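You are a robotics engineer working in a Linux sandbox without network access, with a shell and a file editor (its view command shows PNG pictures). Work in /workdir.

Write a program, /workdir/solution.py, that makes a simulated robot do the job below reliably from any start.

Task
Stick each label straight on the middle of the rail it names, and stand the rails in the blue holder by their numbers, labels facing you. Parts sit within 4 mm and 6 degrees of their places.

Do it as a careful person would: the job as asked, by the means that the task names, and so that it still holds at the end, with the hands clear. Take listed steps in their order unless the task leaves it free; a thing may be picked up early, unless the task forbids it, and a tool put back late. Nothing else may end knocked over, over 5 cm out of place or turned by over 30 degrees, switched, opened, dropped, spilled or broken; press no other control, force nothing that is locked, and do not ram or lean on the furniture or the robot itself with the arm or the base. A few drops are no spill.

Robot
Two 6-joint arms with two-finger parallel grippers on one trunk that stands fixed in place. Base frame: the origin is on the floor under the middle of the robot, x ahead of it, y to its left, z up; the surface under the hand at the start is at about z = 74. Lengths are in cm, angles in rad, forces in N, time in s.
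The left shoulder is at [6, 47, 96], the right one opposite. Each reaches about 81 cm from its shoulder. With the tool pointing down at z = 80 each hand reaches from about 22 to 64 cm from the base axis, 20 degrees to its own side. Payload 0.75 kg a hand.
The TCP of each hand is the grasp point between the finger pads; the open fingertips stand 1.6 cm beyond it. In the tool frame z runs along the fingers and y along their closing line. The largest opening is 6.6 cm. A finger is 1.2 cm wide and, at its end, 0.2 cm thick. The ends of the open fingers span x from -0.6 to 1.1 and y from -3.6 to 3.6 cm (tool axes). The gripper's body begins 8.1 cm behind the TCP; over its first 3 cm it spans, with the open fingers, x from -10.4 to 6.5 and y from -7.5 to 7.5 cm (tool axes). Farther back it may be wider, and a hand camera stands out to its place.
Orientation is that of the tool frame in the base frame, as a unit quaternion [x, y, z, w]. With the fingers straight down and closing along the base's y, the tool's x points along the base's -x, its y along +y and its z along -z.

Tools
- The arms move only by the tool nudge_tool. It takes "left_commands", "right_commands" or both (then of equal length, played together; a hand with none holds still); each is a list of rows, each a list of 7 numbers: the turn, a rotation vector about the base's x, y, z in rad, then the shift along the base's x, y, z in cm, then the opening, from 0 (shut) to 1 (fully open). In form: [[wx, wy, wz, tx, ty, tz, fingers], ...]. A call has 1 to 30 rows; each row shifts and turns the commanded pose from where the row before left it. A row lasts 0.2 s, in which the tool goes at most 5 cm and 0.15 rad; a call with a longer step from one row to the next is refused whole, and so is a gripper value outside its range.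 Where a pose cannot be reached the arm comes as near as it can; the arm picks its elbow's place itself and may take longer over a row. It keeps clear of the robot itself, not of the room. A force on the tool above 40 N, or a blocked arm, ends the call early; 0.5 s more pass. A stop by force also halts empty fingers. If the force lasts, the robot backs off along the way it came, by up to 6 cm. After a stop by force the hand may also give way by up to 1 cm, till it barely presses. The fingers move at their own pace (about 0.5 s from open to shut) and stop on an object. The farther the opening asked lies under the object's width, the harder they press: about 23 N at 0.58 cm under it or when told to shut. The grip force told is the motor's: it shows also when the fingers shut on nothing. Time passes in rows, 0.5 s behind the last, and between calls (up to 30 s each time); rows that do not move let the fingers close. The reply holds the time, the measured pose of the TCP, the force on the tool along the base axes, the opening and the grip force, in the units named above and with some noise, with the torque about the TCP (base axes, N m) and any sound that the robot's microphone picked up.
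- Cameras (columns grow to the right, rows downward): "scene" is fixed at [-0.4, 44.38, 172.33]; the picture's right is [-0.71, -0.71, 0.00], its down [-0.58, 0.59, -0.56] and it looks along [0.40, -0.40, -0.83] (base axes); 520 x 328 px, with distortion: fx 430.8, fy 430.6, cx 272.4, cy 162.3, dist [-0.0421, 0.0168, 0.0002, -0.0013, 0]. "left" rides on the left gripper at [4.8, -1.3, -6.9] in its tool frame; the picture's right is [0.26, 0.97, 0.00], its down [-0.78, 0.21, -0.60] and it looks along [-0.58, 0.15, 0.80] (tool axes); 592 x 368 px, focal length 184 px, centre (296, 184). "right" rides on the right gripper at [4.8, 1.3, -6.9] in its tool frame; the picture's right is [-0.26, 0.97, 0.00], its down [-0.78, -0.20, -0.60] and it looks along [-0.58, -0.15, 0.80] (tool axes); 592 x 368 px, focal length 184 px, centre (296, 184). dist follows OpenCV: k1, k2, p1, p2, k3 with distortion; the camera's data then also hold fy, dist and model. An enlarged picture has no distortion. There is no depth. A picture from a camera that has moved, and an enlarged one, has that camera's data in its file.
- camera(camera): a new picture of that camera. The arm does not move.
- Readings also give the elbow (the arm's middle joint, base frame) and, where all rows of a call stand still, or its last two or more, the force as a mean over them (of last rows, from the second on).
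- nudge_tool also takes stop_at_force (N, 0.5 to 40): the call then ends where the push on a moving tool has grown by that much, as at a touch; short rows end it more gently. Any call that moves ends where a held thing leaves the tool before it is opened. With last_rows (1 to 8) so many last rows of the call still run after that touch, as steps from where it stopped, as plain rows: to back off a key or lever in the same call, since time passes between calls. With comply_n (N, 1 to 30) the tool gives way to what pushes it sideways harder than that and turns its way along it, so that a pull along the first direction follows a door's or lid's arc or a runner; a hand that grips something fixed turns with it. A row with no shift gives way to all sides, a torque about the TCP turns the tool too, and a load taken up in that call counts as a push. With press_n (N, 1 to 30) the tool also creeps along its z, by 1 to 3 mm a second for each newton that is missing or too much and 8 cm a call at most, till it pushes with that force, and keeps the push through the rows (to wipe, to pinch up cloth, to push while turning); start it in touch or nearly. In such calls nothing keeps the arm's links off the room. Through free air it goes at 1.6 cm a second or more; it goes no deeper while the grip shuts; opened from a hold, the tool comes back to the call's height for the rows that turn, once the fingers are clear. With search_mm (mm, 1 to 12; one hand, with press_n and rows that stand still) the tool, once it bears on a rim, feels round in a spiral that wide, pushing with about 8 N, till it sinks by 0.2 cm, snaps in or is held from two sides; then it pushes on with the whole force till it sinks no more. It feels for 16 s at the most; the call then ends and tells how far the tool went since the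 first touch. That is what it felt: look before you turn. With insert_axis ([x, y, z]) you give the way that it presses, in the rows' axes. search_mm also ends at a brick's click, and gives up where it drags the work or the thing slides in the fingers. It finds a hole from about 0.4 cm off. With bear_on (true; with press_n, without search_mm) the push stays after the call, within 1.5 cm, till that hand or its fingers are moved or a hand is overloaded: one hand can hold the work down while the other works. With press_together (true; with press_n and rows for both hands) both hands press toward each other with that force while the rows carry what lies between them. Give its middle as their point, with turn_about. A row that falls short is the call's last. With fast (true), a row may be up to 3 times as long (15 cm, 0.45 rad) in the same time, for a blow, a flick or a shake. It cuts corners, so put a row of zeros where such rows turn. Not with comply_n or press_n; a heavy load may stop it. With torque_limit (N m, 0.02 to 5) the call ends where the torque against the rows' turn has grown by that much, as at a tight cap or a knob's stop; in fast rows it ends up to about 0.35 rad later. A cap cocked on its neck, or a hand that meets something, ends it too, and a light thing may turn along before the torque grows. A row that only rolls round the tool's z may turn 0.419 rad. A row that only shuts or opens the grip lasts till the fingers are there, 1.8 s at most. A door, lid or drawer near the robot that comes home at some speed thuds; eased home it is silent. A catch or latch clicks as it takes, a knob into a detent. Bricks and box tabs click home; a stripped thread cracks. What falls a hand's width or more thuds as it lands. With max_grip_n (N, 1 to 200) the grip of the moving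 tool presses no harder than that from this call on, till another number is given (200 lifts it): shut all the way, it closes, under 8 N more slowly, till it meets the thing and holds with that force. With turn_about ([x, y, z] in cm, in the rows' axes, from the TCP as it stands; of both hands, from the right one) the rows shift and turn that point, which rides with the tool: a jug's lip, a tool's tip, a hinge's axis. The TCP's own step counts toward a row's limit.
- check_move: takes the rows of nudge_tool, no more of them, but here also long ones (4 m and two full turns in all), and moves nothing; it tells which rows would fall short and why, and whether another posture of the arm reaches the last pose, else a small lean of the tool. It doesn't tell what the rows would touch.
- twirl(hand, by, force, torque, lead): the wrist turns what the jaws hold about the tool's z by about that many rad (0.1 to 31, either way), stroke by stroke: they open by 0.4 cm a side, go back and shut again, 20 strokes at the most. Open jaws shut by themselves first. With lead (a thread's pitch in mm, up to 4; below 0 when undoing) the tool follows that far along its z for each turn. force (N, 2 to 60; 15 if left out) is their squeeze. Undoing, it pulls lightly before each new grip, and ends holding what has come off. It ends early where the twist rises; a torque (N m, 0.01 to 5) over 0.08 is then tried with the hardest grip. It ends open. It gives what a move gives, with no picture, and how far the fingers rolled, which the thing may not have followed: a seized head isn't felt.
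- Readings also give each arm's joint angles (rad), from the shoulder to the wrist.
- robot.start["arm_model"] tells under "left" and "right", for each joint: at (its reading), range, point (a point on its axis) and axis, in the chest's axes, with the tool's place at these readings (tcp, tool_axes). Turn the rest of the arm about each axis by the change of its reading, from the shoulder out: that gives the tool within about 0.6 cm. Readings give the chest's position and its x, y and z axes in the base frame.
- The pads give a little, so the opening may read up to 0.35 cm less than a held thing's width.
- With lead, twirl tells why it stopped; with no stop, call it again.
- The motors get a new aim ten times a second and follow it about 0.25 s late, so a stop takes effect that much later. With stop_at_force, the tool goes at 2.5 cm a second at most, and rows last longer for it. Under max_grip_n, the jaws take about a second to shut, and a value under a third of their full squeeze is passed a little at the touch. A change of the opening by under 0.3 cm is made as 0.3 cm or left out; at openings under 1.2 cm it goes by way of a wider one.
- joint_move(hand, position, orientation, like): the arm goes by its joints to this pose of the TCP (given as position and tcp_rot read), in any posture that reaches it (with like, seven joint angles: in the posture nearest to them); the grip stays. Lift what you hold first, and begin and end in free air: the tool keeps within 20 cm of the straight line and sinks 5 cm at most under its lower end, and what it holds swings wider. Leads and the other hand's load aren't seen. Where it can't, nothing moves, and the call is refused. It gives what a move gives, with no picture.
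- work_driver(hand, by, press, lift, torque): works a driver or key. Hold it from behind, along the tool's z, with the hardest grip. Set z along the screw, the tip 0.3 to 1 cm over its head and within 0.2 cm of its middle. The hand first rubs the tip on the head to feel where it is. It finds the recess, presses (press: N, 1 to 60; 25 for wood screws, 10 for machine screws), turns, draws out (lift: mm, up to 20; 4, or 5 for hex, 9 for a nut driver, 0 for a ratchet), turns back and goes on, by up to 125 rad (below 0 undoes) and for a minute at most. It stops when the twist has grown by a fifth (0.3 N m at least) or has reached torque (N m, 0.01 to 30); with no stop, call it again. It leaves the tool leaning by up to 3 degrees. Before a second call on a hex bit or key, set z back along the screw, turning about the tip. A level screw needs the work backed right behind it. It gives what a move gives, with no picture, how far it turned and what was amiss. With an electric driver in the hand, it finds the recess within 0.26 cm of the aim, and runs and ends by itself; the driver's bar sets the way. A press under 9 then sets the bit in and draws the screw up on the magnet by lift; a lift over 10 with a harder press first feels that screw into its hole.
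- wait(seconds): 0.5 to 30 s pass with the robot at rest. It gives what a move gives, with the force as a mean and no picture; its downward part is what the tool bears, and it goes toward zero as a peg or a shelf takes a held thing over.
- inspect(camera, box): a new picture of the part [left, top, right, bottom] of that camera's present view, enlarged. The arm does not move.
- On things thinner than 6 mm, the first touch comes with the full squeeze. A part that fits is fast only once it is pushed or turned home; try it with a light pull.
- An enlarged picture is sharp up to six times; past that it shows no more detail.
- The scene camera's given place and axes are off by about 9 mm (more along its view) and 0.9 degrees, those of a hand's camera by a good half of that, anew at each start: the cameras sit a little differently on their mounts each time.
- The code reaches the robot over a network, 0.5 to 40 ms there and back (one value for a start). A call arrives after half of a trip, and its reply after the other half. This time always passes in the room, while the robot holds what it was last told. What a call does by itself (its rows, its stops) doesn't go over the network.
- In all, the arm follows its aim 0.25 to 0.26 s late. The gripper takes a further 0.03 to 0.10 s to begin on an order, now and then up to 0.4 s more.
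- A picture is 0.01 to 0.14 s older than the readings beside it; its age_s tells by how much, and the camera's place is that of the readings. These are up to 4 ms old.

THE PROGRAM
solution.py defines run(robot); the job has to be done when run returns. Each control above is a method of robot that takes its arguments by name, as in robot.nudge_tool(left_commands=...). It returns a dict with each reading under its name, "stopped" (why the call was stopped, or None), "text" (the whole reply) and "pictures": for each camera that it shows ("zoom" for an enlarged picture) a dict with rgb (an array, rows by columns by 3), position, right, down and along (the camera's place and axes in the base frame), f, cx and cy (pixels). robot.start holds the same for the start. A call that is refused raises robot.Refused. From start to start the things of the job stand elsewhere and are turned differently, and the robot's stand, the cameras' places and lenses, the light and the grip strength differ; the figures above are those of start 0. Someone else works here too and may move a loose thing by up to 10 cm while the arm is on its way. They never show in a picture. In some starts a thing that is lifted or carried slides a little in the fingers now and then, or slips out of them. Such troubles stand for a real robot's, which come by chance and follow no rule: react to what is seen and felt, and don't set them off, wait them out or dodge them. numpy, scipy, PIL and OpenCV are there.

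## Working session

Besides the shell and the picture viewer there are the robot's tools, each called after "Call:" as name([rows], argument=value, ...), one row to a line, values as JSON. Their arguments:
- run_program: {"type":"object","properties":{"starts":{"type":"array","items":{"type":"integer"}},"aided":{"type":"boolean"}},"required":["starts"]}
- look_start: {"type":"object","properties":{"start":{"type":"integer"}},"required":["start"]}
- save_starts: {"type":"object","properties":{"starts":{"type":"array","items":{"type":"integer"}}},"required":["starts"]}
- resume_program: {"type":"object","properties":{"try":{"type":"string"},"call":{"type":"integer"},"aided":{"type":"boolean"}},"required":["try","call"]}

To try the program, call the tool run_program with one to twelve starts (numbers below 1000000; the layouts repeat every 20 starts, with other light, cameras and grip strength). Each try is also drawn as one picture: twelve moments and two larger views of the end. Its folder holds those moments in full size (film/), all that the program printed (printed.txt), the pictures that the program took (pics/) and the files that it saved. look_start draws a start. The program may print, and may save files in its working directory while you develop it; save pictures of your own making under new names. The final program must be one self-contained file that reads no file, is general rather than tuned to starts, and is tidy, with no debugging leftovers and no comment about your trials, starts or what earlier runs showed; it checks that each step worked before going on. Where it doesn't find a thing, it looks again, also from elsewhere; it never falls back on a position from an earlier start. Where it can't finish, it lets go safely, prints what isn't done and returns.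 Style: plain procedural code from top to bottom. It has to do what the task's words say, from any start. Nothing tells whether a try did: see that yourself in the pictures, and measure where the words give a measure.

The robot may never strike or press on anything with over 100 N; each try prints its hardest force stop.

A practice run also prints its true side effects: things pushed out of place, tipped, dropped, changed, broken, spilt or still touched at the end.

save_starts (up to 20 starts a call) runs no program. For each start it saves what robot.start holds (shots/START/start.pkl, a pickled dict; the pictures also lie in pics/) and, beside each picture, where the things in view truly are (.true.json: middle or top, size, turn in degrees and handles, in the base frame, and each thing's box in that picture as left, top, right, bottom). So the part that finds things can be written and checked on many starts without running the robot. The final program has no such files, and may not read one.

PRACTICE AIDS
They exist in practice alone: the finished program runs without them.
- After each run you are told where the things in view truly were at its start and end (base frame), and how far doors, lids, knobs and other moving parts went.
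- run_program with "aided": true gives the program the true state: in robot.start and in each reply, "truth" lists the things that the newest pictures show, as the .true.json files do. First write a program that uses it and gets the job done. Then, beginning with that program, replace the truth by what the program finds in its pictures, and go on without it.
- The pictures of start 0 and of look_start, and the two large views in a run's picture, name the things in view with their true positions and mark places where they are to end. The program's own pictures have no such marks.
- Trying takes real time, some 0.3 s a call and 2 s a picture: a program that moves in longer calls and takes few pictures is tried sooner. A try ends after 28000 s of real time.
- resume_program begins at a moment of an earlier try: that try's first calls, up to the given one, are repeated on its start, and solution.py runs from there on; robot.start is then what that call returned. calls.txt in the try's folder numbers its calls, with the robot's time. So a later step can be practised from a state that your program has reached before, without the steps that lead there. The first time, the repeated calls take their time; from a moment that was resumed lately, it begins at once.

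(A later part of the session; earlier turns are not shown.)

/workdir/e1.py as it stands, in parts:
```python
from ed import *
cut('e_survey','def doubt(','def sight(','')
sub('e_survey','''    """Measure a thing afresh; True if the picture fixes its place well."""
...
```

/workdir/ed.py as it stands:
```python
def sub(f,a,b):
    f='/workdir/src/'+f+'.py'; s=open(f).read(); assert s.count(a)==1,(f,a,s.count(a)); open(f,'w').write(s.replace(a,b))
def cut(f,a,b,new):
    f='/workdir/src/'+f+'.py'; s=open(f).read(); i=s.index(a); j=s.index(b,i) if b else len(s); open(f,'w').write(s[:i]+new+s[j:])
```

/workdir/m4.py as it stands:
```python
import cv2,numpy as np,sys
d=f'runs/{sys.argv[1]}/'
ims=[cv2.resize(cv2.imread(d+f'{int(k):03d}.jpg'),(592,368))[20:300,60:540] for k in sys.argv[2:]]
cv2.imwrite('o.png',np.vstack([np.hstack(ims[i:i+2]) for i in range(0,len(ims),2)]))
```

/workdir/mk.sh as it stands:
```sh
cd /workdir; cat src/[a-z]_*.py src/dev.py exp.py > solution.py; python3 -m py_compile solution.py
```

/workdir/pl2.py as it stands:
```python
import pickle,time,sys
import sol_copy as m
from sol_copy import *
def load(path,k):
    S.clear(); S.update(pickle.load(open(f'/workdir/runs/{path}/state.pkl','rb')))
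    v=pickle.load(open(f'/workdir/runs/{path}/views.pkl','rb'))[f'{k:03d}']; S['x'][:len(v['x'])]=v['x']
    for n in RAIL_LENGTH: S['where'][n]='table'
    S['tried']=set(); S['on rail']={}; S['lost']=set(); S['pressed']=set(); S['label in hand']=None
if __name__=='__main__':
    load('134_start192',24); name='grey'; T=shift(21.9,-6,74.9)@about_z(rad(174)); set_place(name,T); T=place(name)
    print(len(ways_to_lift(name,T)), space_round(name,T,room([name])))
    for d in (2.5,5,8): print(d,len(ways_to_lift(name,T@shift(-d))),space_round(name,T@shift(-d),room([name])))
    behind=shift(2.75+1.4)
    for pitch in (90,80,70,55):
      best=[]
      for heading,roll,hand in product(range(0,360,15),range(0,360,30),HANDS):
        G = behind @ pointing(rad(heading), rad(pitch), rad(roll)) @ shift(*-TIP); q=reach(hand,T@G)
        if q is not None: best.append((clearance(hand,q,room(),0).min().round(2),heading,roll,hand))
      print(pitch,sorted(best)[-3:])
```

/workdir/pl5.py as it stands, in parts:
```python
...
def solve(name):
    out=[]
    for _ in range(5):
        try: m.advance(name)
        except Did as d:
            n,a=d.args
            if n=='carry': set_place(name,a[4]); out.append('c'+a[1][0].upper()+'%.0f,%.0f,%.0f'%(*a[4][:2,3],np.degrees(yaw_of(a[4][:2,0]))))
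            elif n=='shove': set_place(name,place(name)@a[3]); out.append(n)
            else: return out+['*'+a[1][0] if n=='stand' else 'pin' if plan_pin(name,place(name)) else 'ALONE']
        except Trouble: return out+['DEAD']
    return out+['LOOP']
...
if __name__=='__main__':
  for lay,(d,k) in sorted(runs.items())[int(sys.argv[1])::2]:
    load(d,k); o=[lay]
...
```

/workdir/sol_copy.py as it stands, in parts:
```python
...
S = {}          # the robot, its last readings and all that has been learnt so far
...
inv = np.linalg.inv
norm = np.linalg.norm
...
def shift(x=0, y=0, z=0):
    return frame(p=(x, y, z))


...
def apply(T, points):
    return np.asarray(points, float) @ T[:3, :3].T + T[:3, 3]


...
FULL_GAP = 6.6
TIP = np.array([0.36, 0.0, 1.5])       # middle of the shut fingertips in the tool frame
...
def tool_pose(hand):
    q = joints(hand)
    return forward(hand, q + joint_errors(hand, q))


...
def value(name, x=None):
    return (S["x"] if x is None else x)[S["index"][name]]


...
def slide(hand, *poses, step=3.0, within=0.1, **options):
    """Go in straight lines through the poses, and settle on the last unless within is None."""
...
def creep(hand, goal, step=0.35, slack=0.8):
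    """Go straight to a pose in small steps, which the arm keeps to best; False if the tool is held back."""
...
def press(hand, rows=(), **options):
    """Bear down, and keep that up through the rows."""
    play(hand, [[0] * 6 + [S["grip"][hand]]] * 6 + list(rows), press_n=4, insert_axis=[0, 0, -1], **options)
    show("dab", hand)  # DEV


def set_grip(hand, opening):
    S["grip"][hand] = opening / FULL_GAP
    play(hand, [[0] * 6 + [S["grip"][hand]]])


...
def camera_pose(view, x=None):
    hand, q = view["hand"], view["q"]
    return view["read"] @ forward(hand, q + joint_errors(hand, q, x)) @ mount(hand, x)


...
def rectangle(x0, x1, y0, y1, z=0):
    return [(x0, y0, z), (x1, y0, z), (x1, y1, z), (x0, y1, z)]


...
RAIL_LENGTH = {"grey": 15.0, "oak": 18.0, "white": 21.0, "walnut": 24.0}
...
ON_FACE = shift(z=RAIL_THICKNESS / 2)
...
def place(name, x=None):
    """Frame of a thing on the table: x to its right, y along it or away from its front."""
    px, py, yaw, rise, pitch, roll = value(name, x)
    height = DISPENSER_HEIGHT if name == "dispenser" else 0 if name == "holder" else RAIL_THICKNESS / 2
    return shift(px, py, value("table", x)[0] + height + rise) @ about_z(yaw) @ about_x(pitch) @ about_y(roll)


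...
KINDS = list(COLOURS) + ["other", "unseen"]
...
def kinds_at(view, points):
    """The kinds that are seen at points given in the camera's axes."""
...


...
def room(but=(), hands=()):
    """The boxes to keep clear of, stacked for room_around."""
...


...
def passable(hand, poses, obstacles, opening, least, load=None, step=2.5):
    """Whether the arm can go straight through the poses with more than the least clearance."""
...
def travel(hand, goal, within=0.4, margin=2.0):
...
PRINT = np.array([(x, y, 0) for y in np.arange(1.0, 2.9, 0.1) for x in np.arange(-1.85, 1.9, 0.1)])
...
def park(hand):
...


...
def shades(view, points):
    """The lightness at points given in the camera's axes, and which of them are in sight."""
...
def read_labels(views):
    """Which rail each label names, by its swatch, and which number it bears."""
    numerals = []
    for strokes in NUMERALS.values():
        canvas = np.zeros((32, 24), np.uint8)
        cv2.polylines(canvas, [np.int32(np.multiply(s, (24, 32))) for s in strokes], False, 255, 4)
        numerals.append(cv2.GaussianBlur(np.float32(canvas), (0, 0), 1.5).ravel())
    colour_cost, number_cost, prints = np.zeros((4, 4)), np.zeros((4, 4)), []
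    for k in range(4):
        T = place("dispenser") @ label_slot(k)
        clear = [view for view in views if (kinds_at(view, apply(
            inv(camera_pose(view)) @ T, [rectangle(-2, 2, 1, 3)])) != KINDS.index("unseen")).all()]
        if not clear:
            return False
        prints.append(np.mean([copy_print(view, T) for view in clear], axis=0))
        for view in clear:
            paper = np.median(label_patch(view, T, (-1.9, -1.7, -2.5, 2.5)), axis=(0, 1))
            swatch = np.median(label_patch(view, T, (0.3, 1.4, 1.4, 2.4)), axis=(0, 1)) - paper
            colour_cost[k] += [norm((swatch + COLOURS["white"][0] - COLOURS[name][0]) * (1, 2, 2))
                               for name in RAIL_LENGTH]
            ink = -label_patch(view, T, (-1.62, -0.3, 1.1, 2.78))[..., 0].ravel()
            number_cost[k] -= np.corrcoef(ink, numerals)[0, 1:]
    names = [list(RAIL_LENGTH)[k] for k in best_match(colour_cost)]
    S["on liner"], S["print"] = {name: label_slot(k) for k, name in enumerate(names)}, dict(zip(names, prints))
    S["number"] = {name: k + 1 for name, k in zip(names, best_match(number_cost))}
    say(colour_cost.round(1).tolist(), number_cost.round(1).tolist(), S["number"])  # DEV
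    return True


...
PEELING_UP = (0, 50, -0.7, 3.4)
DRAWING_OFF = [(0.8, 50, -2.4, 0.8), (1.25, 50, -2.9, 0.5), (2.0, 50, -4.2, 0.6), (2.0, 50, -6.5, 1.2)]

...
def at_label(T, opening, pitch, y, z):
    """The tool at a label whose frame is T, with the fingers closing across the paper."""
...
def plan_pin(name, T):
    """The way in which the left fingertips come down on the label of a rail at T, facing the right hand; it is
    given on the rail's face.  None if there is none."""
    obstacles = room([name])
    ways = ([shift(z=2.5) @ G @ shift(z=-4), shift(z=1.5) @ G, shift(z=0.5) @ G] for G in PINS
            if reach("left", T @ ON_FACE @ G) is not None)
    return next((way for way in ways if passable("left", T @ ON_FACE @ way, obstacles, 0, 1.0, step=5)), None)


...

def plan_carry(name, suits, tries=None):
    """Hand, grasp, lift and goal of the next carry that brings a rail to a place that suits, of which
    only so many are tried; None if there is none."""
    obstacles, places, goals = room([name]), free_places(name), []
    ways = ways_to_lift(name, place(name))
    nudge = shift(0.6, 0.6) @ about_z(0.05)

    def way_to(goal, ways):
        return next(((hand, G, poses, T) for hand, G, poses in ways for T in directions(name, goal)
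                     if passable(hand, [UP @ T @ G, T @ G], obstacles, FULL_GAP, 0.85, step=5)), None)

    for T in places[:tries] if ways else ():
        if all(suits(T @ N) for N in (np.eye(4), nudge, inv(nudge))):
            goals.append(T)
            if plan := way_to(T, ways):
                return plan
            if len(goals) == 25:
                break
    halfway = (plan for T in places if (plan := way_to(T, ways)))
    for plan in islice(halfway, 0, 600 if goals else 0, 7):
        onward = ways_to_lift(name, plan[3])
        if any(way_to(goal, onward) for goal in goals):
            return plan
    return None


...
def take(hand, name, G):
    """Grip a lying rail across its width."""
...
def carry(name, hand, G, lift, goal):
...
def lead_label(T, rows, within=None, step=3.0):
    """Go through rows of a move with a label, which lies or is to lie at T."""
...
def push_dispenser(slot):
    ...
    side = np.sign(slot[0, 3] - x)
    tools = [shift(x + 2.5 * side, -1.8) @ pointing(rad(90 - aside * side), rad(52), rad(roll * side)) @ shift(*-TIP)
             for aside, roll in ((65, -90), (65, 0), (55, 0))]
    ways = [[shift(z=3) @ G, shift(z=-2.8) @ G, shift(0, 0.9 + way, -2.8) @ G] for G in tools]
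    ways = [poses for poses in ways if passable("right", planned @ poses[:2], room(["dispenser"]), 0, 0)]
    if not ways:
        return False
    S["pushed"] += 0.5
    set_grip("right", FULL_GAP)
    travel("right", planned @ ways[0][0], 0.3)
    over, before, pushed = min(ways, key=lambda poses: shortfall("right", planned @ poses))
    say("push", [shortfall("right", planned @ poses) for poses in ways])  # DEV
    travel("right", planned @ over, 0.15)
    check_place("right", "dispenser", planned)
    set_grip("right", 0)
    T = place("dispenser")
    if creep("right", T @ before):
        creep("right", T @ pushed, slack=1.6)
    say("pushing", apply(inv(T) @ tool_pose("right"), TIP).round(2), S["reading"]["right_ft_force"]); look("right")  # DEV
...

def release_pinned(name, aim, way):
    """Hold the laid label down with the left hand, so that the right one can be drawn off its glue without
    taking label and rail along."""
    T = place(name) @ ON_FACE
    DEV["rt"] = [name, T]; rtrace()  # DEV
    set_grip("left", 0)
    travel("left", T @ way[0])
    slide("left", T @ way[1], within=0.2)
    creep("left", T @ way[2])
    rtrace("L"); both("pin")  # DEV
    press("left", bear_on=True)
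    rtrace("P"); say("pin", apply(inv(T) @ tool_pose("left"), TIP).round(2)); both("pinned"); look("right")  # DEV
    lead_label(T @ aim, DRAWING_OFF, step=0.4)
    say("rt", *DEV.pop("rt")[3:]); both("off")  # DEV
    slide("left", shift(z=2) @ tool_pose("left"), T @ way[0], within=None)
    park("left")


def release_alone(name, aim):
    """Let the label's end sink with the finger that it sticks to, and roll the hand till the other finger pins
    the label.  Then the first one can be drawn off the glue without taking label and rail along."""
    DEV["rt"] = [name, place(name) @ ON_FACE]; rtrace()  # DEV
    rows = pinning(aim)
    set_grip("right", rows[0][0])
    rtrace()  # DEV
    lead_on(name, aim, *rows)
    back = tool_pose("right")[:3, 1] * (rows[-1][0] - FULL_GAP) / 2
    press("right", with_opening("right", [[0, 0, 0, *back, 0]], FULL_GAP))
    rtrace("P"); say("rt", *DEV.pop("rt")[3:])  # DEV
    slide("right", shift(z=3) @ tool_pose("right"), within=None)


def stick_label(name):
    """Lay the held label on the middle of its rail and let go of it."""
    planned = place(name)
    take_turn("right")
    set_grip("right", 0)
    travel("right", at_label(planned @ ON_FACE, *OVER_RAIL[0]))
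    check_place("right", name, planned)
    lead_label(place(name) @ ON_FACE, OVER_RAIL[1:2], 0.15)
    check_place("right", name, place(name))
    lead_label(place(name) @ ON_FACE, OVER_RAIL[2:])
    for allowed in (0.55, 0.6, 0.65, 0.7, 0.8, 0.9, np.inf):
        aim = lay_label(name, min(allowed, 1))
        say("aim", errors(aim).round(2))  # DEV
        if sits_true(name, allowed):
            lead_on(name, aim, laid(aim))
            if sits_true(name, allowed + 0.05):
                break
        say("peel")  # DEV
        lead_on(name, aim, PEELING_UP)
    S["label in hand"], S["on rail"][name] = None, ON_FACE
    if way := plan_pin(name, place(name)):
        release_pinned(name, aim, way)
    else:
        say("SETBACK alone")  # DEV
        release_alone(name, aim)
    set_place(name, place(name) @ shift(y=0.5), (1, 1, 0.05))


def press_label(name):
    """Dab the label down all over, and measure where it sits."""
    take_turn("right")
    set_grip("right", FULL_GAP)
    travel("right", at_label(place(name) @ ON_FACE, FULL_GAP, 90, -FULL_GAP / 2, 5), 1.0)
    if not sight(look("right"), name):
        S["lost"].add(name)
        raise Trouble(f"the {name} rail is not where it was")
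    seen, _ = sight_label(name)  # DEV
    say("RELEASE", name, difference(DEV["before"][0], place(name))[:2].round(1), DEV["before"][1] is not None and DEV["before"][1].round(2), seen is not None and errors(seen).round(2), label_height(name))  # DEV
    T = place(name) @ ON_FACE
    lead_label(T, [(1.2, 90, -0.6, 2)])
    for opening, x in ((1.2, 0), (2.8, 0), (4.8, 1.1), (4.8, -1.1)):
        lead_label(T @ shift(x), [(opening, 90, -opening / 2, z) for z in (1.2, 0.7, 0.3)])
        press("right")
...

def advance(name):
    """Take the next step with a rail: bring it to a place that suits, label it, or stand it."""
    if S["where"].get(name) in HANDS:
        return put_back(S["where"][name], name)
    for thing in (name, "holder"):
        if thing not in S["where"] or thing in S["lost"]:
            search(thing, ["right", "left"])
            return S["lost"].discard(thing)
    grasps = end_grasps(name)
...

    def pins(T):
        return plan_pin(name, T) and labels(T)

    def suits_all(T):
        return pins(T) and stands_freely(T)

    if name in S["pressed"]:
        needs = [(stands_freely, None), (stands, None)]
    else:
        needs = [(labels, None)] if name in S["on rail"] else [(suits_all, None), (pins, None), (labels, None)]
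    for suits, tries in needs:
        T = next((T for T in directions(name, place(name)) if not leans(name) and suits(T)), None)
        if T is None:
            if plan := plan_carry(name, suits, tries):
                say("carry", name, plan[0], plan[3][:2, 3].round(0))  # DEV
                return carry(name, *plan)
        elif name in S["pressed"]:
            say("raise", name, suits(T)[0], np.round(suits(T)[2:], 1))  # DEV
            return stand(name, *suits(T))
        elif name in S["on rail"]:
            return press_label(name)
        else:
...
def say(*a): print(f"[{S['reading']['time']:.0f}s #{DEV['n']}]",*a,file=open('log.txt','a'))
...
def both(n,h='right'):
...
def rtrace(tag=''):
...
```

View /workdir/o.png

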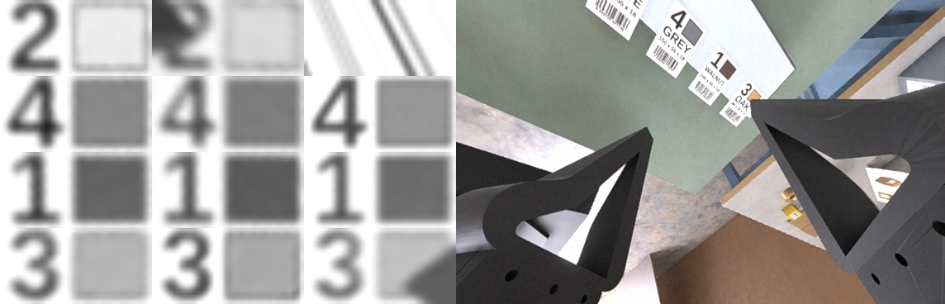

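```bash
cd /workdir && cat > e2.py <<'E'
from ed import *
sub('e_survey','''        clear = [view for view in views if (kinds_at(view, apply(
            inv(camera_pose(view)) @ T, [rectangle(-2, 2, 1, 3)])) != KINDS.index("unseen")).all()]
''','''        clear = [view for view in views if shades(view, apply(inv(camera_pose(view)) @ T, [with_margin]))[1].all()]
''')
sub('e_survey','''    colour_cost, number_cost, prints = np.zeros((4, 4)), np.zeros((4, 4)), []
''','''    colour_cost, number_cost, prints = np.zeros((4, 4)), np.zeros((4, 4)), []
    with_margin = PRINT + 0.2 * (PRINT - PRINT.mean(0))
''')
cut('h_labels','def release_pinned(','def release_alone(','''def unpin():
    here = tool_pose("left")
    slide("left", shift(z=2) @ here, shift(z=2.5) @ here @ shift(z=-4), within=None)
    park("left")


def pin_label(name):
    """Bear on the laid label with the left hand; False if it doesn't get there."""
    T, way = place(name) @ ON_FACE, plan_pin(name, place(name))
    if way is None:
        return False
    set_grip("left", 0)
    try:
        travel("left", T @ way[0])
        slide("left", T @ way[1], within=0.2)
    except Trouble:
        park("left")
        return False
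    if creep("left", T @ way[2]):
        press("left", bear_on=True)
        say("pin", apply(inv(T) @ tool_pose("left"), TIP).round(2)); both("pinned")  # DEV
        if norm(apply(inv(T) @ tool_pose("left"), TIP) / (2, 2.5, 0.7)) < 1:
            return True
    unpin()
    return False


def release_pinned(name, aim):
    """Draw the right hand off the glue while the left one keeps label and rail from coming along."""
    DEV["rt"] = [name, place(name) @ ON_FACE]; rtrace()  # DEV
    try:
        lead_label(place(name) @ ON_FACE @ aim, DRAWING_OFF, step=0.4)
    finally:
        say("rt", *DEV.pop("rt")[3:]); both("off")  # DEV
        unpin()


''')
sub('h_labels','''    if way := plan_pin(name, place(name)):
        release_pinned(name, aim, way)
''','''    if pin_label(name):
        release_pinned(name, aim)
''')
sub('h_labels','''    set_grip("right", FULL_GAP)
    travel("right", at_label(place(name) @ ON_FACE, FULL_GAP, 90, -FULL_GAP / 2, 5), 1.0)
''','''    travel("right", at_label(place(name) @ ON_FACE, FULL_GAP, 90, -FULL_GAP / 2, 5), 1.0)
    set_grip("right", FULL_GAP)
''')
sub('f_plan','''(2.0, 50, -6.5, 1.2)]''','''(2.0, 50, -6.2, 1.5)]''')
sub('f_plan','''    obstacles = room([name])
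    ways = (''','''    obstacles = room([name])
    if not passable("right", [at_label(T @ ON_FACE, *row) for row in DRAWING_OFF[-2:]], obstacles, 2.0, 0):
        return None
    ways = (''')
sub('i_job','''    for suits, tries in needs:
''','''    for suits in needs:
        if suits is labels and name not in S["on rail"] and make_room(name):
            return
''')
sub('i_job','''[(stands_freely, None), (stands, None)]''','''[stands_freely, stands]''')
sub('i_job','''[(labels, None)] if name in S["on rail"] else [(suits_all, None), (pins, None), (labels, None)]''','''[labels] if name in S["on rail"] else [suits_all, pins, labels]''')
sub('i_job','plan_carry(name, suits, tries)','plan_carry(name, suits)')
sub('i_job','''def advance(name):''','''def make_room(name):
    """Take another rail out of the middle, where both hands reach; False if there is none to take."""
    for other in RAIL_LENGTH:
        if other != name and S["where"].get(other) == "table" and other not in S["lost"] and abs(value(other)[1]) < 15:
            if plan := plan_carry(other, lambda T: T[1, 3] > 20):
                say("carry", other, plan[0], plan[3][:2, 3].round(0), "aside")  # DEV
                carry(other, *plan)
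                return True
    return False


def advance(name):''')
sub('f_plan','''def plan_carry(name, suits, tries=None):
    """Hand, grasp, lift and goal of the next carry that brings a rail to a place that suits, of which
    only so many are tried; None if there is none."""''','''def plan_carry(name, suits):
    """Hand, grasp, lift and goal of the next carry that brings a rail to a place that suits; None if there is none."""''')
sub('f_plan','places[:tries] if','places if')
E
python3 e2.py; bash mk.sh; cp solution.py sol_copy.py; sed -i "s/if n=='carry': set_place(name,a\[4\]); out.append('c'+/if n=='carry': set_place(a[0],a[4]); out.append(('c' if a[0]==name else 'ASIDE')+/" pl5.py; sed -i 's/sorted(runs.items())\[int(sys.argv\[1\])::2\]/[(int(a),runs[int(a)]) for a in sys.argv[1:]]/' pl5.py;  (timeout 200 python3 pl5.py 9 7 > o0.txt & timeout 200 python3 pl5.py 18 19 > o1.txt; wait); sort -n o0.txt o1.txt; grep -h -A5 "pick" runs/178_start{261,272}/log.txt runs/177_start268/log.txt | grep -B1 -A0 depth | grep -v "^--" | paste - - | cut -c1-230 | awk '/depth -|depth [2-9]/'
```

```text
7 | cR36,-18,0 pin cR36,-24,180 *r 16s | cL36,-18,-150 pin cR36,-24,180 *r 11s | cL30,-21,180 pin cR36,-24,180 *r 10s | cR36,-18,0 pin cR36,-24,180 *r 17s
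9 | cR28,-21,0 pin cR28,-27,180 *r 8s | cR28,-21,30 pin cR26,-27,180 *r 7s | ASIDEL34,21,120 cL30,-18,165 pin cR28,-24,-165 *r 19s | cL28,-6,0 pin cR28,-12,180 *r 14s
18 | cR30,-21,75 pin cR32,-24,180 *r 9s | cR30,-21,75 pin cR32,-24,180 *r 8s | ASIDER30,21,-15 cL30,-21,180 pin cR32,-24,180 *r 22s | cR32,-21,0 pin cR32,-24,180 *r 15s
19 | pin cR38,-24,180 *r 9s | cR38,-18,0 pin cR38,-24,180 *r 12s | cL32,-21,-165 pin cR38,-24,180 *r 10s | cR38,-18,-15 pin cR36,-24,165 *r 16s
[1048s #159] trace -16,-79|0,0,0 16,-42|0,2,0 136,67|16,0,0 150,98|16,0,0 80,66|16,0,0 93,68|16,0,0 83,71|16,0,0 62,56|16,0,0 71,46|16,0,0 109,52|16,0,0	[1049s #160] depth -6.24 [ 0.22 -0.7 ]
[150s #25] trace 19,-77|0,0,0 54,-19|0,6,0 71,11|1,10,0 114,46|6,11,11 74,19|11,3,2 80,24|11,3,2 110,40|11,3,2	[151s #26] depth -5.15 [ 0.22 -3.15]
[692s #101] trace 24,-74|0,0,0 39,-24|0,5,0 62,17|1,10,0 67,33|4,8,8 101,45|8,3,2 76,28|8,3,2 80,33|8,3,2 119,52|8,3,2	[694s #102] depth -5.33 [-0.12 -2.43]
[146s #25] trace 5,-74|0,0,0 14,-8|0,2,0 77,77|3,14,0 98,91|3,20,24 88,93|3,19,23 82,84|2,18,22 77,89|5,14,14 63,75|12,2,2 72,74|12,2,2 108,91|12,2,2	[147s #26] depth -5.77 [ 0.16 -0.15]
```

Call:
run_program(starts=[280,281,282,283,287,289,291,293,296,298,299,300], aided=true)

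```text
start 280: the program ran to its end; ended at 1392 s after 1216 calls; force stops 0; side effects: none; picture: runs/179_start280/film.png
truly, at the start (base frame, cm): walnut rail middle [40.4, 14.3, 74.9], turned -93.0 degrees; walnut rail label middle [30.7, -40.0, 81.6], turned -115.0 degrees; white rail middle [49.1, 38.4, 74.9], turned -83.0 degrees; white rail label middle [35.8, -29.1, 81.6], turned -115.0 degrees; oak rail middle [37.3, 25.0, 74.9], turned -81.0 degrees; oak rail label middle [28.2, -45.4, 81.6], turned -115.0 degrees; grey rail middle [33.8, -11.0, 74.9], turned -5.0 degrees; grey rail label middle [33.3, -34.6, 81.6], turned -115.0 degrees; labelling leaflet middle [67.5, -6.6, 87.3], turned -85.0 degrees; part label dispenser middle [35.8, -39.0, 77.7], turned -115.0 degrees; ribbon box middle [75.0, 34.0, 76.5], turned -100.0 degrees
truly, at the end (base frame, cm): walnut rail middle [42.0, 2.9, 86.8], turned -90.0 degrees; walnut rail label middle [41.1, 3.0, 86.9], turned -90.0 degrees; white rail middle [42.0, -4.3, 85.3], turned -90.0 degrees; white rail label middle [41.1, -4.4, 85.3], turned -90.0 degrees; oak rail middle [42.0, -11.7, 83.8], turned -90.0 degrees; oak rail label middle [41.0, -11.8, 83.8], turned -90.0 degrees; grey rail middle [42.0, -18.9, 82.3], turned -90.0 degrees; grey rail label middle [41.0, -18.9, 82.3], turned -90.0 degrees; part label dispenser middle [35.6, -39.0, 77.7], turned -115.0 degrees

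start 281: the program ran to its end; ended at 1161 s after 1015 calls; force stops 0; side effects: none; picture: runs/179_start281/film.png
truly, at the start (base frame, cm): walnut rail middle [38.5, -2.7, 74.9], turned -75.0 degrees; walnut rail label middle [25.1, -53.8, 81.6], turned -116.0 degrees; white rail middle [42.3, 23.5, 74.9], turned 79.0 degrees; white rail label middle [30.2, -43.0, 81.6], turned -116.0 degrees; oak rail middle [32.8, 8.7, 74.9], turned -95.0 degrees; oak rail label middle [22.5, -59.2, 81.6], turned -116.0 degrees; grey rail middle [26.2, -26.7, 74.9], turned -3.0 degrees; grey rail label middle [27.6, -48.4, 81.6], turned -116.0 degrees; labelling leaflet middle [67.6, -30.3, 87.3], turned -98.0 degrees; part label dispenser middle [30.1, -52.9, 77.7], turned -116.0 degrees
truly, at the end (base frame, cm): walnut rail middle [28.1, -2.9, 74.9], turned 0.0 degrees; walnut rail label middle [31.1, -56.7, 81.5], turned -123.0 degrees; white rail middle [42.0, -19.5, 85.3], turned 90.0 degrees; white rail label middle [41.1, -19.6, 85.4], turned -90.0 degrees; oak rail middle [41.9, -26.7, 83.8], turned -90.0 degrees; oak rail label middle [41.0, -27.0, 83.3], turned -90.0 degrees; grey rail middle [42.0, -33.8, 82.3], turned -89.0 degrees; grey rail label middle [41.1, -34.0, 82.5], turned -89.0 degrees; part label dispenser middle [33.9, -55.0, 77.7], turned -122.0 degrees
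Not done: the label was not seen true on the middle of the oak rail.
Not done: the walnut rail has no label.
Not done: the walnut rail is not in the holder.

start 282: the program ran to its end; ended at 1053 s after 898 calls; force stops 0; side effects: none; picture: runs/179_start282/film.png
truly, at the start (base frame, cm): walnut rail middle [41.0, -0.6, 74.9], turned 93.0 degrees; walnut rail label middle [46.7, -60.6, 81.6], turned -82.0 degrees; white rail middle [43.7, 20.8, 74.9], turned -125.0 degrees; white rail label middle [45.0, -48.8, 81.6], turned -82.0 degrees; oak rail middle [36.8, 8.1, 74.9], turned -89.0 degrees; oak rail label middle [47.5, -66.6, 81.6], turned -82.0 degrees; grey rail middle [29.0, -24.1, 74.9], turned -93.0 degrees; grey rail label middle [45.8, -54.7, 81.6], turned -82.0 degrees; labelling leaflet middle [71.9, -30.6, 87.3], turned -88.0 degrees
truly, at the end (base frame, cm): walnut rail middle [47.0, -12.3, 86.8], turned 90.0 degrees; walnut rail label middle [46.1, -12.5, 86.9], turned -90.0 degrees; white rail middle [47.0, -19.5, 85.3], turned -90.0 degrees; white rail label middle [46.1, -19.5, 85.5], turned -90.0 degrees; oak rail middle [46.9, -26.7, 83.8], turned -90.0 degrees; oak rail label middle [46.0, -26.8, 84.0], turned -90.0 degrees; grey rail middle [47.0, -33.9, 82.3], turned -90.0 degrees; part label dispenser middle [50.3, -57.1, 77.7], turned -82.0 degrees

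start 283: the program ran to its end; ended at 1037 s after 930 calls; force stops 0; side effects: none; picture: runs/179_start283/film.png
truly, at the start (base frame, cm): walnut rail middle [43.4, -1.5, 74.9], turned -97.0 degrees; walnut rail label middle [35.6, -46.2, 81.6], turned -67.0 degrees; white rail middle [51.2, 17.5, 74.9], turned -88.0 degrees; white rail label middle [31.0, -35.1, 81.6], turned -67.0 degrees; oak rail middle [38.2, 8.6, 74.9], turned -89.0 degrees; oak rail label middle [37.9, -51.8, 81.6], turned -67.0 degrees; grey rail middle [36.5, -17.1, 74.9], turned 59.0 degrees; grey rail label middle [33.3, -40.7, 81.6], turned -67.0 degrees; part label dispenser middle [38.3, -41.9, 77.7], turned -67.0 degrees; labelling leaflet middle [71.6, -32.8, 87.3], turned -82.0 degrees
truly, at the end (base frame, cm): walnut rail middle [51.9, -12.3, 86.8], turned -90.0 degrees; walnut rail label middle [51.0, -12.3, 86.9], turned -90.0 degrees; white rail middle [52.0, -19.5, 85.3], turned 90.0 degrees; white rail label middle [51.1, -19.6, 85.4], turned -90.0 degrees; oak rail middle [52.0, -26.7, 83.8], turned 90.0 degrees; oak rail label middle [51.1, -26.7, 83.8], turned -90.0 degrees; grey rail middle [52.0, -33.9, 82.3], turned -90.0 degrees; grey rail label middle [51.0, -34.0, 82.4], turned -90.0 degrees; part label dispenser middle [38.0, -42.0, 77.7], turned -66.0 degrees

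start 287: the program ran to its end; ended at 1181 s after 1031 calls; force stops 0; side effects: none; picture: runs/179_start287/film.png
truly, at the start (base frame, cm): walnut rail middle [42.7, -1.4, 74.9], turned -82.0 degrees; walnut rail label middle [47.3, -62.8, 81.6], turned -87.0 degrees; white rail middle [39.6, 23.9, 74.9], turned 5.0 degrees; white rail label middle [46.7, -50.8, 81.6], turned -87.0 degrees; oak rail middle [43.0, 7.5, 74.9], turned -90.0 degrees; oak rail label middle [47.6, -68.8, 81.6], turned -87.0 degrees; grey rail middle [32.5, -22.0, 74.9], turned 27.0 degrees; grey rail label middle [47.0, -56.8, 81.6], turned -87.0 degrees
truly, at the end (base frame, cm): walnut rail middle [52.0, -12.3, 86.8], turned -90.0 degrees; walnut rail label middle [50.5, -11.9, 86.6], turned -92.0 degrees; white rail middle [30.6, -21.0, 74.9], turned 0.0 degrees; white rail label middle [51.0, -11.8, 88.3], turned -87.0 degrees; oak rail middle [52.0, -26.7, 83.8], turned 90.0 degrees; oak rail label middle [51.1, -26.6, 84.0], turned -90.0 degrees; grey rail middle [52.0, -33.8, 82.3], turned 90.0 degrees; grey rail label middle [51.0, -33.8, 82.4], turned -90.0 degrees; part label dispenser middle [51.3, -59.6, 77.7], turned -87.0 degrees
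Not done: the white rail has no label.
Not done: the white rail is not in the holder.
Not done: the label was not seen true on the middle of the walnut rail.

start 289: the program ran to its end; ended at 1159 s after 1007 calls; force stops 0; side effects: none; picture: runs/179_start289/film.png
truly, at the start (base frame, cm): walnut rail middle [35.6, -5.7, 74.9], turned -87.0 degrees; walnut rail label middle [26.9, -59.0, 81.6], turned -107.0 degrees; white rail middle [47.4, 16.5, 74.9], turned 110.0 degrees; white rail label middle [30.4, -47.5, 81.6], turned -107.0 degrees; oak rail middle [31.7, 4.2, 74.9], turned -79.0 degrees; oak rail label middle [25.1, -64.7, 81.6], turned -107.0 degrees; grey rail middle [27.6, -31.6, 74.9], turned -37.0 degrees; grey rail label middle [28.6, -53.3, 81.6], turned -107.0 degrees; labelling leaflet middle [69.0, -22.5, 87.3], turned -94.0 degrees; part label dispenser middle [31.7, -57.3, 77.7], turned -107.0 degrees
truly, at the end (base frame, cm): walnut rail middle [42.1, -17.3, 86.8], turned -90.0 degrees; walnut rail label middle [41.2, -17.3, 86.9], turned -90.0 degrees; white rail middle [42.0, -24.5, 85.3], turned 90.0 degrees; white rail label middle [41.1, -24.5, 85.2], turned -90.0 degrees; oak rail middle [42.1, -31.7, 83.8], turned -90.0 degrees; oak rail label middle [41.1, -31.6, 83.9], turned -90.0 degrees; grey rail middle [42.0, -38.9, 82.3], turned -90.0 degrees; grey rail label middle [41.1, -39.0, 82.3], turned -90.0 degrees; part label dispenser middle [31.7, -57.3, 77.7], turned -107.0 degrees

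start 291: the program ran to its end; ended at 1175 s after 1075 calls; force stops 0; side effects: none; picture: runs/179_start291/film.png
truly, at the start (base frame, cm): walnut rail middle [32.2, -9.0, 74.9], turned -81.0 degrees; walnut rail label middle [31.0, -59.3, 81.6], turned -56.0 degrees; white rail middle [43.7, 18.5, 74.9], turned -44.0 degrees; white rail label middle [24.3, -49.3, 81.6], turned -56.0 degrees; oak rail middle [34.2, 1.4, 74.9], turned -100.0 degrees; oak rail label middle [34.3, -64.3, 81.6], turned -56.0 degrees; grey rail middle [27.2, -31.7, 74.9], turned -27.0 degrees; grey rail label middle [27.7, -54.3, 81.6], turned -56.0 degrees; part label dispenser middle [32.8, -54.5, 77.7], turned -56.0 degrees; labelling leaflet middle [69.2, -27.3, 87.3], turned -87.0 degrees
truly, at the end (base frame, cm): walnut rail middle [42.0, -17.3, 86.8], turned -90.0 degrees; walnut rail label middle [41.1, -17.3, 87.0], turned -90.0 degrees; white rail middle [42.0, -24.5, 85.3], turned -90.0 degrees; white rail label middle [41.1, -24.5, 85.4], turned -90.0 degrees; oak rail middle [42.0, -31.7, 83.8], turned -90.0 degrees; oak rail label middle [41.0, -31.6, 83.9], turned -90.0 degrees; grey rail middle [42.0, -38.9, 82.3], turned -90.0 degrees; grey rail label middle [41.1, -39.0, 82.2], turned -90.0 degrees; part label dispenser middle [36.4, -52.3, 77.7], turned -67.0 degrees

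start 293: the program ran to its end; ended at 1132 s after 952 calls; force stops 0; side effects: none; picture: runs/179_start293/film.png
truly, at the start (base frame, cm): walnut rail middle [45.9, 2.1, 74.9], turned -90.0 degrees; walnut rail label middle [49.4, -55.0, 81.6], turned -70.0 degrees; white rail middle [57.2, 26.4, 74.9], turned -118.0 degrees; white rail label middle [45.3, -43.8, 81.6], turned -70.0 degrees; oak rail middle [34.2, 14.1, 74.9], turned 77.0 degrees; oak rail label middle [51.5, -60.7, 81.6], turned -70.0 degrees; grey rail middle [39.1, -6.4, 74.9], turned -85.0 degrees; grey rail label middle [47.4, -49.4, 81.6], turned -70.0 degrees
truly, at the end (base frame, cm): walnut rail middle [52.0, -7.3, 86.8], turned -90.0 degrees; walnut rail label middle [51.1, -7.3, 86.9], turned -90.0 degrees; white rail middle [51.9, -14.5, 85.3], turned 90.0 degrees; white rail label middle [51.0, -14.4, 85.4], turned -90.0 degrees; oak rail middle [52.0, -21.6, 83.8], turned -90.0 degrees; oak rail label middle [51.0, -21.7, 83.8], turned -90.0 degrees; grey rail middle [52.0, -28.9, 82.3], turned -90.0 degrees; grey rail label middle [51.0, -28.8, 82.3], turned -90.0 degrees; part label dispenser middle [52.1, -50.8, 77.7], turned -70.0 degrees

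start 296: the program ran to its end; ended at 1087 s after 923 calls; force stops 0; side effects: none; picture: runs/179_start296/film.png
truly, at the start (base frame, cm): walnut rail middle [58.4, 13.7, 74.9], turned -86.0 degrees; walnut rail label middle [34.3, -45.8, 81.6], turned -82.0 degrees; white rail middle [37.7, 34.9, 74.9], turned -89.0 degrees; white rail label middle [32.6, -34.0, 81.6], turned -82.0 degrees; oak rail middle [33.9, 13.0, 74.9], turned -98.0 degrees; oak rail label middle [35.2, -51.8, 81.6], turned -82.0 degrees; grey rail middle [34.7, -19.8, 74.9], turned -96.0 degrees; grey rail label middle [33.5, -39.9, 81.6], turned -82.0 degrees
truly, at the end (base frame, cm): walnut rail middle [47.0, 2.9, 86.8], turned 90.0 degrees; walnut rail label middle [46.1, 2.8, 86.9], turned -90.0 degrees; white rail middle [47.0, -4.3, 85.3], turned -90.0 degrees; white rail label middle [46.1, -4.3, 85.3], turned -90.0 degrees; oak rail middle [47.0, -11.6, 83.8], turned -90.0 degrees; oak rail label middle [46.0, -11.6, 83.8], turned -90.0 degrees; grey rail middle [47.1, -18.9, 82.3], turned -90.0 degrees; grey rail label middle [46.1, -18.8, 82.3], turned -90.0 degrees; part label dispenser middle [37.8, -42.3, 77.7], turned -81.0 degrees

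start 298: the program ran to its end; ended at 1163 s after 1006 calls; force stops 0; side effects: none; picture: runs/179_start298/film.png
truly, at the start (base frame, cm): walnut rail middle [36.2, -4.8, 74.9], turned 113.0 degrees; walnut rail label middle [43.7, -56.1, 81.6], turned -97.0 degrees; white rail middle [47.0, 19.1, 74.9], turned -73.0 degrees; white rail label middle [45.2, -44.2, 81.6], turned -97.0 degrees; oak rail middle [37.7, 7.7, 74.9], turned -89.0 degrees; oak rail label middle [43.0, -62.0, 81.6], turned -97.0 degrees; grey rail middle [31.3, -24.4, 74.9], turned 103.0 degrees; grey rail label middle [44.5, -50.1, 81.6], turned -97.0 degrees; labelling leaflet middle [71.3, -15.7, 87.3], turned -99.0 degrees; part label dispenser middle [48.2, -53.6, 77.7], turned -97.0 degrees
truly, at the end (base frame, cm): walnut rail middle [47.0, -12.2, 86.8], turned 90.0 degrees; walnut rail label middle [46.1, -12.1, 87.0], turned -90.0 degrees; white rail middle [46.9, -19.5, 85.3], turned 90.0 degrees; white rail label middle [46.0, -19.6, 85.5], turned -90.0 degrees; oak rail middle [47.0, -26.6, 83.8], turned -90.0 degrees; oak rail label middle [46.1, -26.6, 83.9], turned -90.0 degrees; grey rail middle [47.0, -33.8, 82.3], turned 90.0 degrees; grey rail label middle [46.1, -33.7, 82.4], turned -90.0 degrees; part label dispenser middle [48.2, -53.6, 77.7], turned -97.0 degrees

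start 299: the program ran to its end; ended at 1053 s after 902 calls; force stops 0; side effects: none; picture: runs/179_start299/film.png
truly, at the start (base frame, cm): walnut rail middle [42.5, -0.7, 74.9], turned -94.0 degrees; walnut rail label middle [37.7, -57.9, 81.6], turned -65.0 degrees; white rail middle [45.5, 21.4, 74.9], turned 103.0 degrees; white rail label middle [32.6, -47.0, 81.6], turned -65.0 degrees; oak rail middle [38.1, 10.3, 74.9], turned -79.0 degrees; oak rail label middle [40.2, -63.3, 81.6], turned -65.0 degrees; grey rail middle [34.2, -15.5, 74.9], turned -130.0 degrees; grey rail label middle [35.1, -52.4, 81.6], turned -65.0 degrees
truly, at the end (base frame, cm): walnut rail middle [52.0, -12.3, 86.8], turned -90.0 degrees; walnut rail label middle [51.1, -12.4, 86.9], turned -90.0 degrees; white rail middle [51.9, -19.5, 85.3], turned -90.0 degrees; white rail label middle [51.0, -19.6, 85.3], turned -90.0 degrees; oak rail middle [52.0, -26.7, 83.8], turned -90.0 degrees; oak rail label middle [51.0, -26.9, 83.8], turned -90.0 degrees; grey rail middle [52.0, -33.9, 82.3], turned 90.0 degrees; grey rail label middle [51.1, -34.0, 82.3], turned -90.0 degrees; part label dispenser middle [40.1, -53.4, 77.7], turned -65.0 degrees

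start 300: the program ran to its end; ended at 1178 s after 1036 calls; force stops 0; side effects: none; picture: runs/179_start300/film.png
truly, at the start (base frame, cm): walnut rail middle [40.4, 14.3, 74.9], turned -94.0 degrees; walnut rail label middle [30.7, -40.0, 81.6], turned -115.0 degrees; white rail middle [49.1, 38.4, 74.9], turned -83.0 degrees; white rail label middle [35.8, -29.1, 81.6], turned -115.0 degrees; oak rail middle [37.3, 25.0, 74.9], turned -81.0 degrees; oak rail label middle [28.2, -45.5, 81.6], turned -115.0 degrees; grey rail middle [33.8, -11.0, 74.9], turned -5.0 degrees; grey rail label middle [33.2, -34.6, 81.6], turned -115.0 degrees; labelling leaflet middle [67.5, -6.7, 87.3], turned -85.0 degrees; ribbon box middle [75.0, 34.0, 76.5], turned -100.0 degrees; part label dispenser middle [35.8, -39.0, 77.7], turned -115.0 degrees
truly, at the end (base frame, cm): walnut rail middle [41.9, 2.9, 86.8], turned -90.0 degrees; walnut rail label middle [41.0, 2.8, 87.0], turned -90.0 degrees; white rail middle [41.9, -4.5, 85.3], turned -91.0 degrees; white rail label middle [41.0, -4.6, 85.5], turned -91.0 degrees; oak rail middle [41.9, -11.7, 83.8], turned -90.0 degrees; oak rail label middle [41.0, -11.6, 83.9], turned -90.0 degrees; grey rail middle [42.0, -18.8, 82.3], turned -90.0 degrees; grey rail label middle [41.1, -18.8, 82.4], turned -90.0 degrees; part label dispenser middle [35.7, -39.0, 77.7], turned -115.0 degrees
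```

```bash
cd /workdir; python3 sm7.py 179_ | cut -c1-560
```

```text
179_280 ND0 |#23gr50 a5 peel a5 peel a5 #51 <alone> r11 16>3 =-3,2,0 cR * cL |#74oa75 a8 r0 25>1 =14,1,-1 cL * cL <left tool> #106 <left arm was stopped with walnut rail> cL |#111wh55 a-0 r2 9>5 =11,4,-1 cL #132 <fingers met something at white rail> cL * cL |#162wa45 #163 <right arm is held back> |#163wa45 #164 <right arm is held back> |#164wa45 #165 <right arm is held back> |#165wa45 #166 <right arm is held back> |#166wa45 #167 <right arm is held back> |#167wa75 a5 r0 5>2 =-9,1,0 cR *
179_281 ND3 cR |#28gr80 a7 r-2 25>19 =17,19,-2 cR * cR pushed pushed |#71oa75 #74 <oak label stayed on dispenser> |#74oa75 a7 peel a6 #96 <alone> r4 15>-47 =28,-48,-0 =27,-46,0 =28,-45,0 cR * cL cL #132 <white is not where it was> |#132wh50 a4 r-0 15>10 =11,10,-1 cR * cL |#169wa75 #172 <walnut label stayed on dispenser> #172 <walnut label doesn't stand out from disp>
179_282 ND0 cR |#28gr55 loose a0 r3 6>1 =4,0,0 cR * cR |#62oa55 a6 r-0 25>14 =8,14,-0 cR * cL |#99wh70 a8 r1 31>11 =4,12,-3 cR * cR |#134wa55 a-0 r-0 6>3 =18,3,-0 cR *
179_283 ND0 |#23gr70 a7 r2 20>11 =4,11,-0 cR * cR |#59oa55 loose a2 r1 22>1 =-1,1,1 cR * cL |#96wh70 a6 r1 19>9 =8,8,0 cR * cR |#141wa55 a4 r-1 12>4 =2,4,-5 cR *
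179_287 ND3 cR |#28gr65 a5 r1 13>10 =1,10,0 cR * cL |#64oa55 a5 peel a5 r1 22>15 =-9,14,-1 cR * cL |#110wh70 loose #125 <white label is not in fingers> cR |#133wa55 a4 r1 20>-30 H0.6 =-29,-23,19 =-31,-17,20 =-29,-6,21 cR unmeasured unmeasured #154 <can't see how walnut rail lies in hand> unmeasured unmeasured cR unmeasured unmeasured #161 <can't see how walnut rail lies in hand> unmeasured unmeasured cR #166 <fingers met something at walnut rail> #166 <white label doesn't stand out from dispe> cR unmeasured unmeasured #170 <can't see how walnut rail lies
179_289 ND0 cR |#28gr75 a8 peel a8 r2 11>2 =8,1,0 cR cR * cR |#75oa55 loose a2 r1 13>5 =-7,4,1 cR * cL cL |#116wh65 a5 peel a5 r1 0>-11 =-1,-11,1 cR * cL |#157wa70 loose a4 r-0 12>4 =-4,3,-2 cR *
179_291 ND0 cR |#28gr55 loose a5 r-1 10>-5 =3,-5,2 cR * cL |#64oa55 a6 r1 14>10 =-13,10,-1 cR * cL pushed pushed |#107wh70 a6 r0 13>10 =5,11,-0 cL * cR |#149wa55 loose a4 peel a-1 r1 28>14 =-2,14,0 cR *
179_293 ND0 cR |#28gr55 a3 r3 7>-5 =-12,-6,-2 cR * cL #61 <oak is not where it was> cL |#67oa55 a1 r-1 24>-2 =6,-2,1 cR * cL |#101wh55 a5 r-1 18>11 =-5,11,-0 cR * cR |#137wa55 a4 r-0 30>9 =-4,8,2 cR *
179_296 ND0 cR |#28gr75 a5 r-1 16>2 =-3,1,1 cR * cL |#64oa55 loose a2 r0 11>-3 =-8,-2,-2 cR * cL |#101wh70 #104 <white label stayed on dispenser> |#104wh70 a6 r0 12>0 =-1,1,-0 * cL |#134wa75 a5 r-0 6>11 =11,10,-2 *
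179_298 ND0 cR |#28gr70 loose a5 r1 12>5 =-10,4,0 cR * cR |#63oa65 a7 peel a6 r2 22>11 =-6,12,1 cR * cR cL |#111wh70 a6 r1 14>18 =10,18,-1 cR * cR |#149wa70 loose a5 r-1 26>21 =-12,22,-0 cR *
179_299 ND0 |#23gr55 a1 r-0 7>-3 =11,-3,0 cR * cR |#59oa55 loose a5 r1 14>-0 =17,0,-4 cR * cL |#100wh55 loose a2 r1 11>-1 =4,-2,-0 cR * cR |#135wa55 #138 <walnut label stayed on dispenser> |#138wa55 loose a5 r1 12>2 =10,2,-0 cR *
179_300 ND0 |#23gr50 a5 #35 <alone> r5 19>12 =0,12,-0 cR * cL |#58oa75 a8 peel a9 r-1 15>6 =-11,6,-2 cL * cL cL |#105wh55 #108 <white label stayed on dispenser> |#108wh50 #111 <white label stayed on dispenser> |#111wh50 a0 peel a1 r-0 16>12 =8,12,-0 cR * cL |#153wa75 a7 r-1 23>19 =9,18,-3 cR *
```

```bash
cd /workdir && for r in 280 281 300; do grep -B3 alone runs/179_start$r/log.txt | cut -c1-160 | grep -v match; done; echo; cat > sm11.py <<'E'
import sys,glob,re
for pat in sys.argv[1:]:
  for d in sorted(glob.glob(f'runs/{pat}*')):
    for l in open(d+'/log.txt'):
        if '] pick ' in l: p=l.split('pick ')[1].strip()
        if '] trace' in l: t=l.split('trace')[1].strip()
        if '] depth' in l:
            v=[float(x) for x in re.findall(r'-?\d+\.?\d*',l.split('depth')[1])]
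            if v[0]<.35: print(d[5:8],d[14:],p,t,'D',v)
E
python3 sm11.py 179_; echo; grep -A14 "pick white" runs/179_start287/log.txt | cut -c1-170 | tail -11;  grep -B3 -A3 "#163\] SETBACK" runs/179_start280/log.txt | cut -c1-150; python3 m4.py 179_start287 113 114 116 119
```

```text
[222s #50] tip [-0.21 -1.56  1.69] ('rail true-est', [0.1, 0.22], [33.9, -10.7], 'label', [0.07, 0.41, 2.1])
[227s #51] tip [-0.28 -1.67  0.89] ('rail true-est', [0.1, 0.13], [33.9, -10.7], 'label', [0.07, 0.41, 1.7])
[227s #51] SETBACK alone
[605s #95] tip [ 0.07 -1.63  1.19] ('rail true-est', [-0.15, 0.24], [28.0, -17.7], 'label', [0.06, 0.31, 2.0])
[610s #96] tip [ 0.11 -1.69  0.82] ('rail true-est', [-0.16, 0.33], [27.9, -17.6], 'label', [0.1, 0.17, 1.9])
[633s #96] SETBACK alone
[174s #34] tip [-0.05 -1.4   1.78] ('rail true-est', [0.31, 0.26], [33.8, -11.0], 'label', [-0.04, 0.5, 2.1])
[179s #35] tip [ 0.02 -1.57  0.97] ('rail true-est', [0.3, 0.27], [33.8, -11.0], 'label', [-0.03, 0.4, 1.8])
[179s #35] SETBACK alone

179 280 white 55 28,-63|0,0,0 41,0|1,5,0 71,13|4,6,7 96,24|6,8,8 83,17|5,6,6 73,-6|5,4,3 99,23|6,6,0 D [0.18, 0.33, 0.27]
179 281 oak 75 13,-80|0,0,0 21,-33|0,3,0 95,56|4,16,2 104,78|4,21,26 98,64|4,20,24 103,78|8,16,15 52,53|10,2,2 76,56|10,2,2 49,37|10,2,2 80,44|10,2,2 D [-5.75, 0.2, -1.43]
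179 281 walnut 75 7,-69|0,0,0 38,-10|1,8,0 85,70|3,15,0 113,81|4,17,0 92,54|3,15,0 83,64|3,15,0 66,30|2,13,0 95,59|26,0,0 86,52|26,0,0 121,65|26,0,0 D [-6.6, 0.35, 0.35]
179 282 grey 55 19,-78|0,0,0 52,-16|0,4,0 95,16|5,8,8 92,18|4,8,8 64,2|3,5,5 66,4|3,6,6 108,59|-4,25,51 D [-0.04, -0.22, 0.72]
179 282 walnut 55 7,-83|0,0,0 58,-22|1,4,0 60,-11|1,6,0 88,25|4,10,10 86,20|4,9,9 59,7|4,3,3 75,21|5,5,1 D [-0.11, -0.21, 0.47]
179 287 white 70 25,-84|0,0,0 42,-28|0,6,0 86,59|2,14,0 110,69|3,16,0 85,53|3,14,0 86,44|2,14,0 85,49|3,14,0 85,56|2,14,0 135,113|0,30,46 D [0.25, 1.73, 0.25]
179 291 walnut 55 20,-64|0,0,0 58,3|1,7,0 67,12|1,9,0 88,19|4,10,10 85,19|4,9,9 63,15|4,6,4 92,41|-6,26,57 D [0.12, -0.01, 0.01]
179 296 white 70 -3,-95|0,0,0 18,-41|0,2,0 89,49|8,0,0 98,51|8,0,0 95,49|8,0,0 81,45|8,0,0 60,29|8,0,0 84,40|8,0,0 125,55|8,0,0 D [-5.94, 0.19, -1.58]
179 298 grey 70 5,-84|0,0,0 30,-32|0,3,0 71,37|2,13,0 82,48|2,13,0 87,51|2,13,0 60,28|1,10,0 86,63|2,14,0 58,39|1,10,0 93,55|-3,13,26 D [0.3, 0.09, 0.17]
179 299 walnut 55 29,-61|0,0,0 60,-10|0,6,0 77,6|3,7,8 86,13|10,2,1 70,8|10,1,1 68,9|10,1,1 98,24|10,1,1 D [-4.93, 0.42, -4.59]
179 300 white 55 18,-85|0,0,0 52,-33|0,3,0 73,1|0,8,0 86,25|8,0,0 78,9|8,0,0 68,15|8,0,0 102,38|8,0,0 D [-5.24, 0.39, -4.08]
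179 300 white 50 34,-56|0,0,0 81,-11|0,0,0 87,12|0,0,0 91,17|0,0,0 77,14|0,0,0 85,25|0,0,0 111,47|0,0,0 D [-4.72, 0.21, -4.95]
179 300 white 50 48,-52|0,0,0 100,2|0,2,2 105,19|0,4,0 101,23|0,4,5 96,10|0,2,0 99,22|0,4,5 139,57|1,9,0 D [0.1, 0.19, 0.18]

[692s #112] trace 25,-84|0,0,0 42,-28|0,6,0 86,59|2,14,0 110,69|3,16,0 85,53|3,14,0 86,44|2,14,0 85,49|3,14,0 85,56|2,14,0 135,113|0,30,46
[694s #113] depth 0.25 [1.73 0.25]
[694s #113] match white [-0.3  -0.39] [-0.3  0. ] 0.26
[694s #113] match white [ 0.33 -1.46] [7.3 0. ] 0.2
[694s #113] match white [0.26 0.77] [-10.9   0. ] 0.17
[700s #114] check white [ 0.16 -0.13 -0.  ] True
[703s #115] check white [ 0.04 -0.05  0.  ] True
[707s #116] match white [ 0.86 -0.21] [-3.6 55.3] 0.56
[707s #116] tip [-0.09 -0.89  3.3 ] ('rail true-est', [0.17, 0.24], [30.5, -21.1], 'label', [-1.7, 1.1, 3.1])
[709s #117] match white [ 0.97 -0.25] [ 7.4 51.2] 0.55
[709s #117] tip [ 0.04 -0.99  3.07] ('rail true-est', [0.19, 0.25], [30.5, -21.1], 'label', [-1.6, 1.1, 3.0])
[1019s #162] short {50: 1.3, 45: 0}
[1036s #162] pick walnut 45
[1036s #163] check dispenser [ 0.08  0.03 -0.01] True
[1038s #163] SETBACK the right arm is held back
[1038s #163]   reading None [6.61, 1.96]
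[1038s #163]   truth [[26.5, -11.8, 74.9], 0.0, 0]
[1040s #163] short {50: 0.9, 45: 2.0, 75: 0}
```

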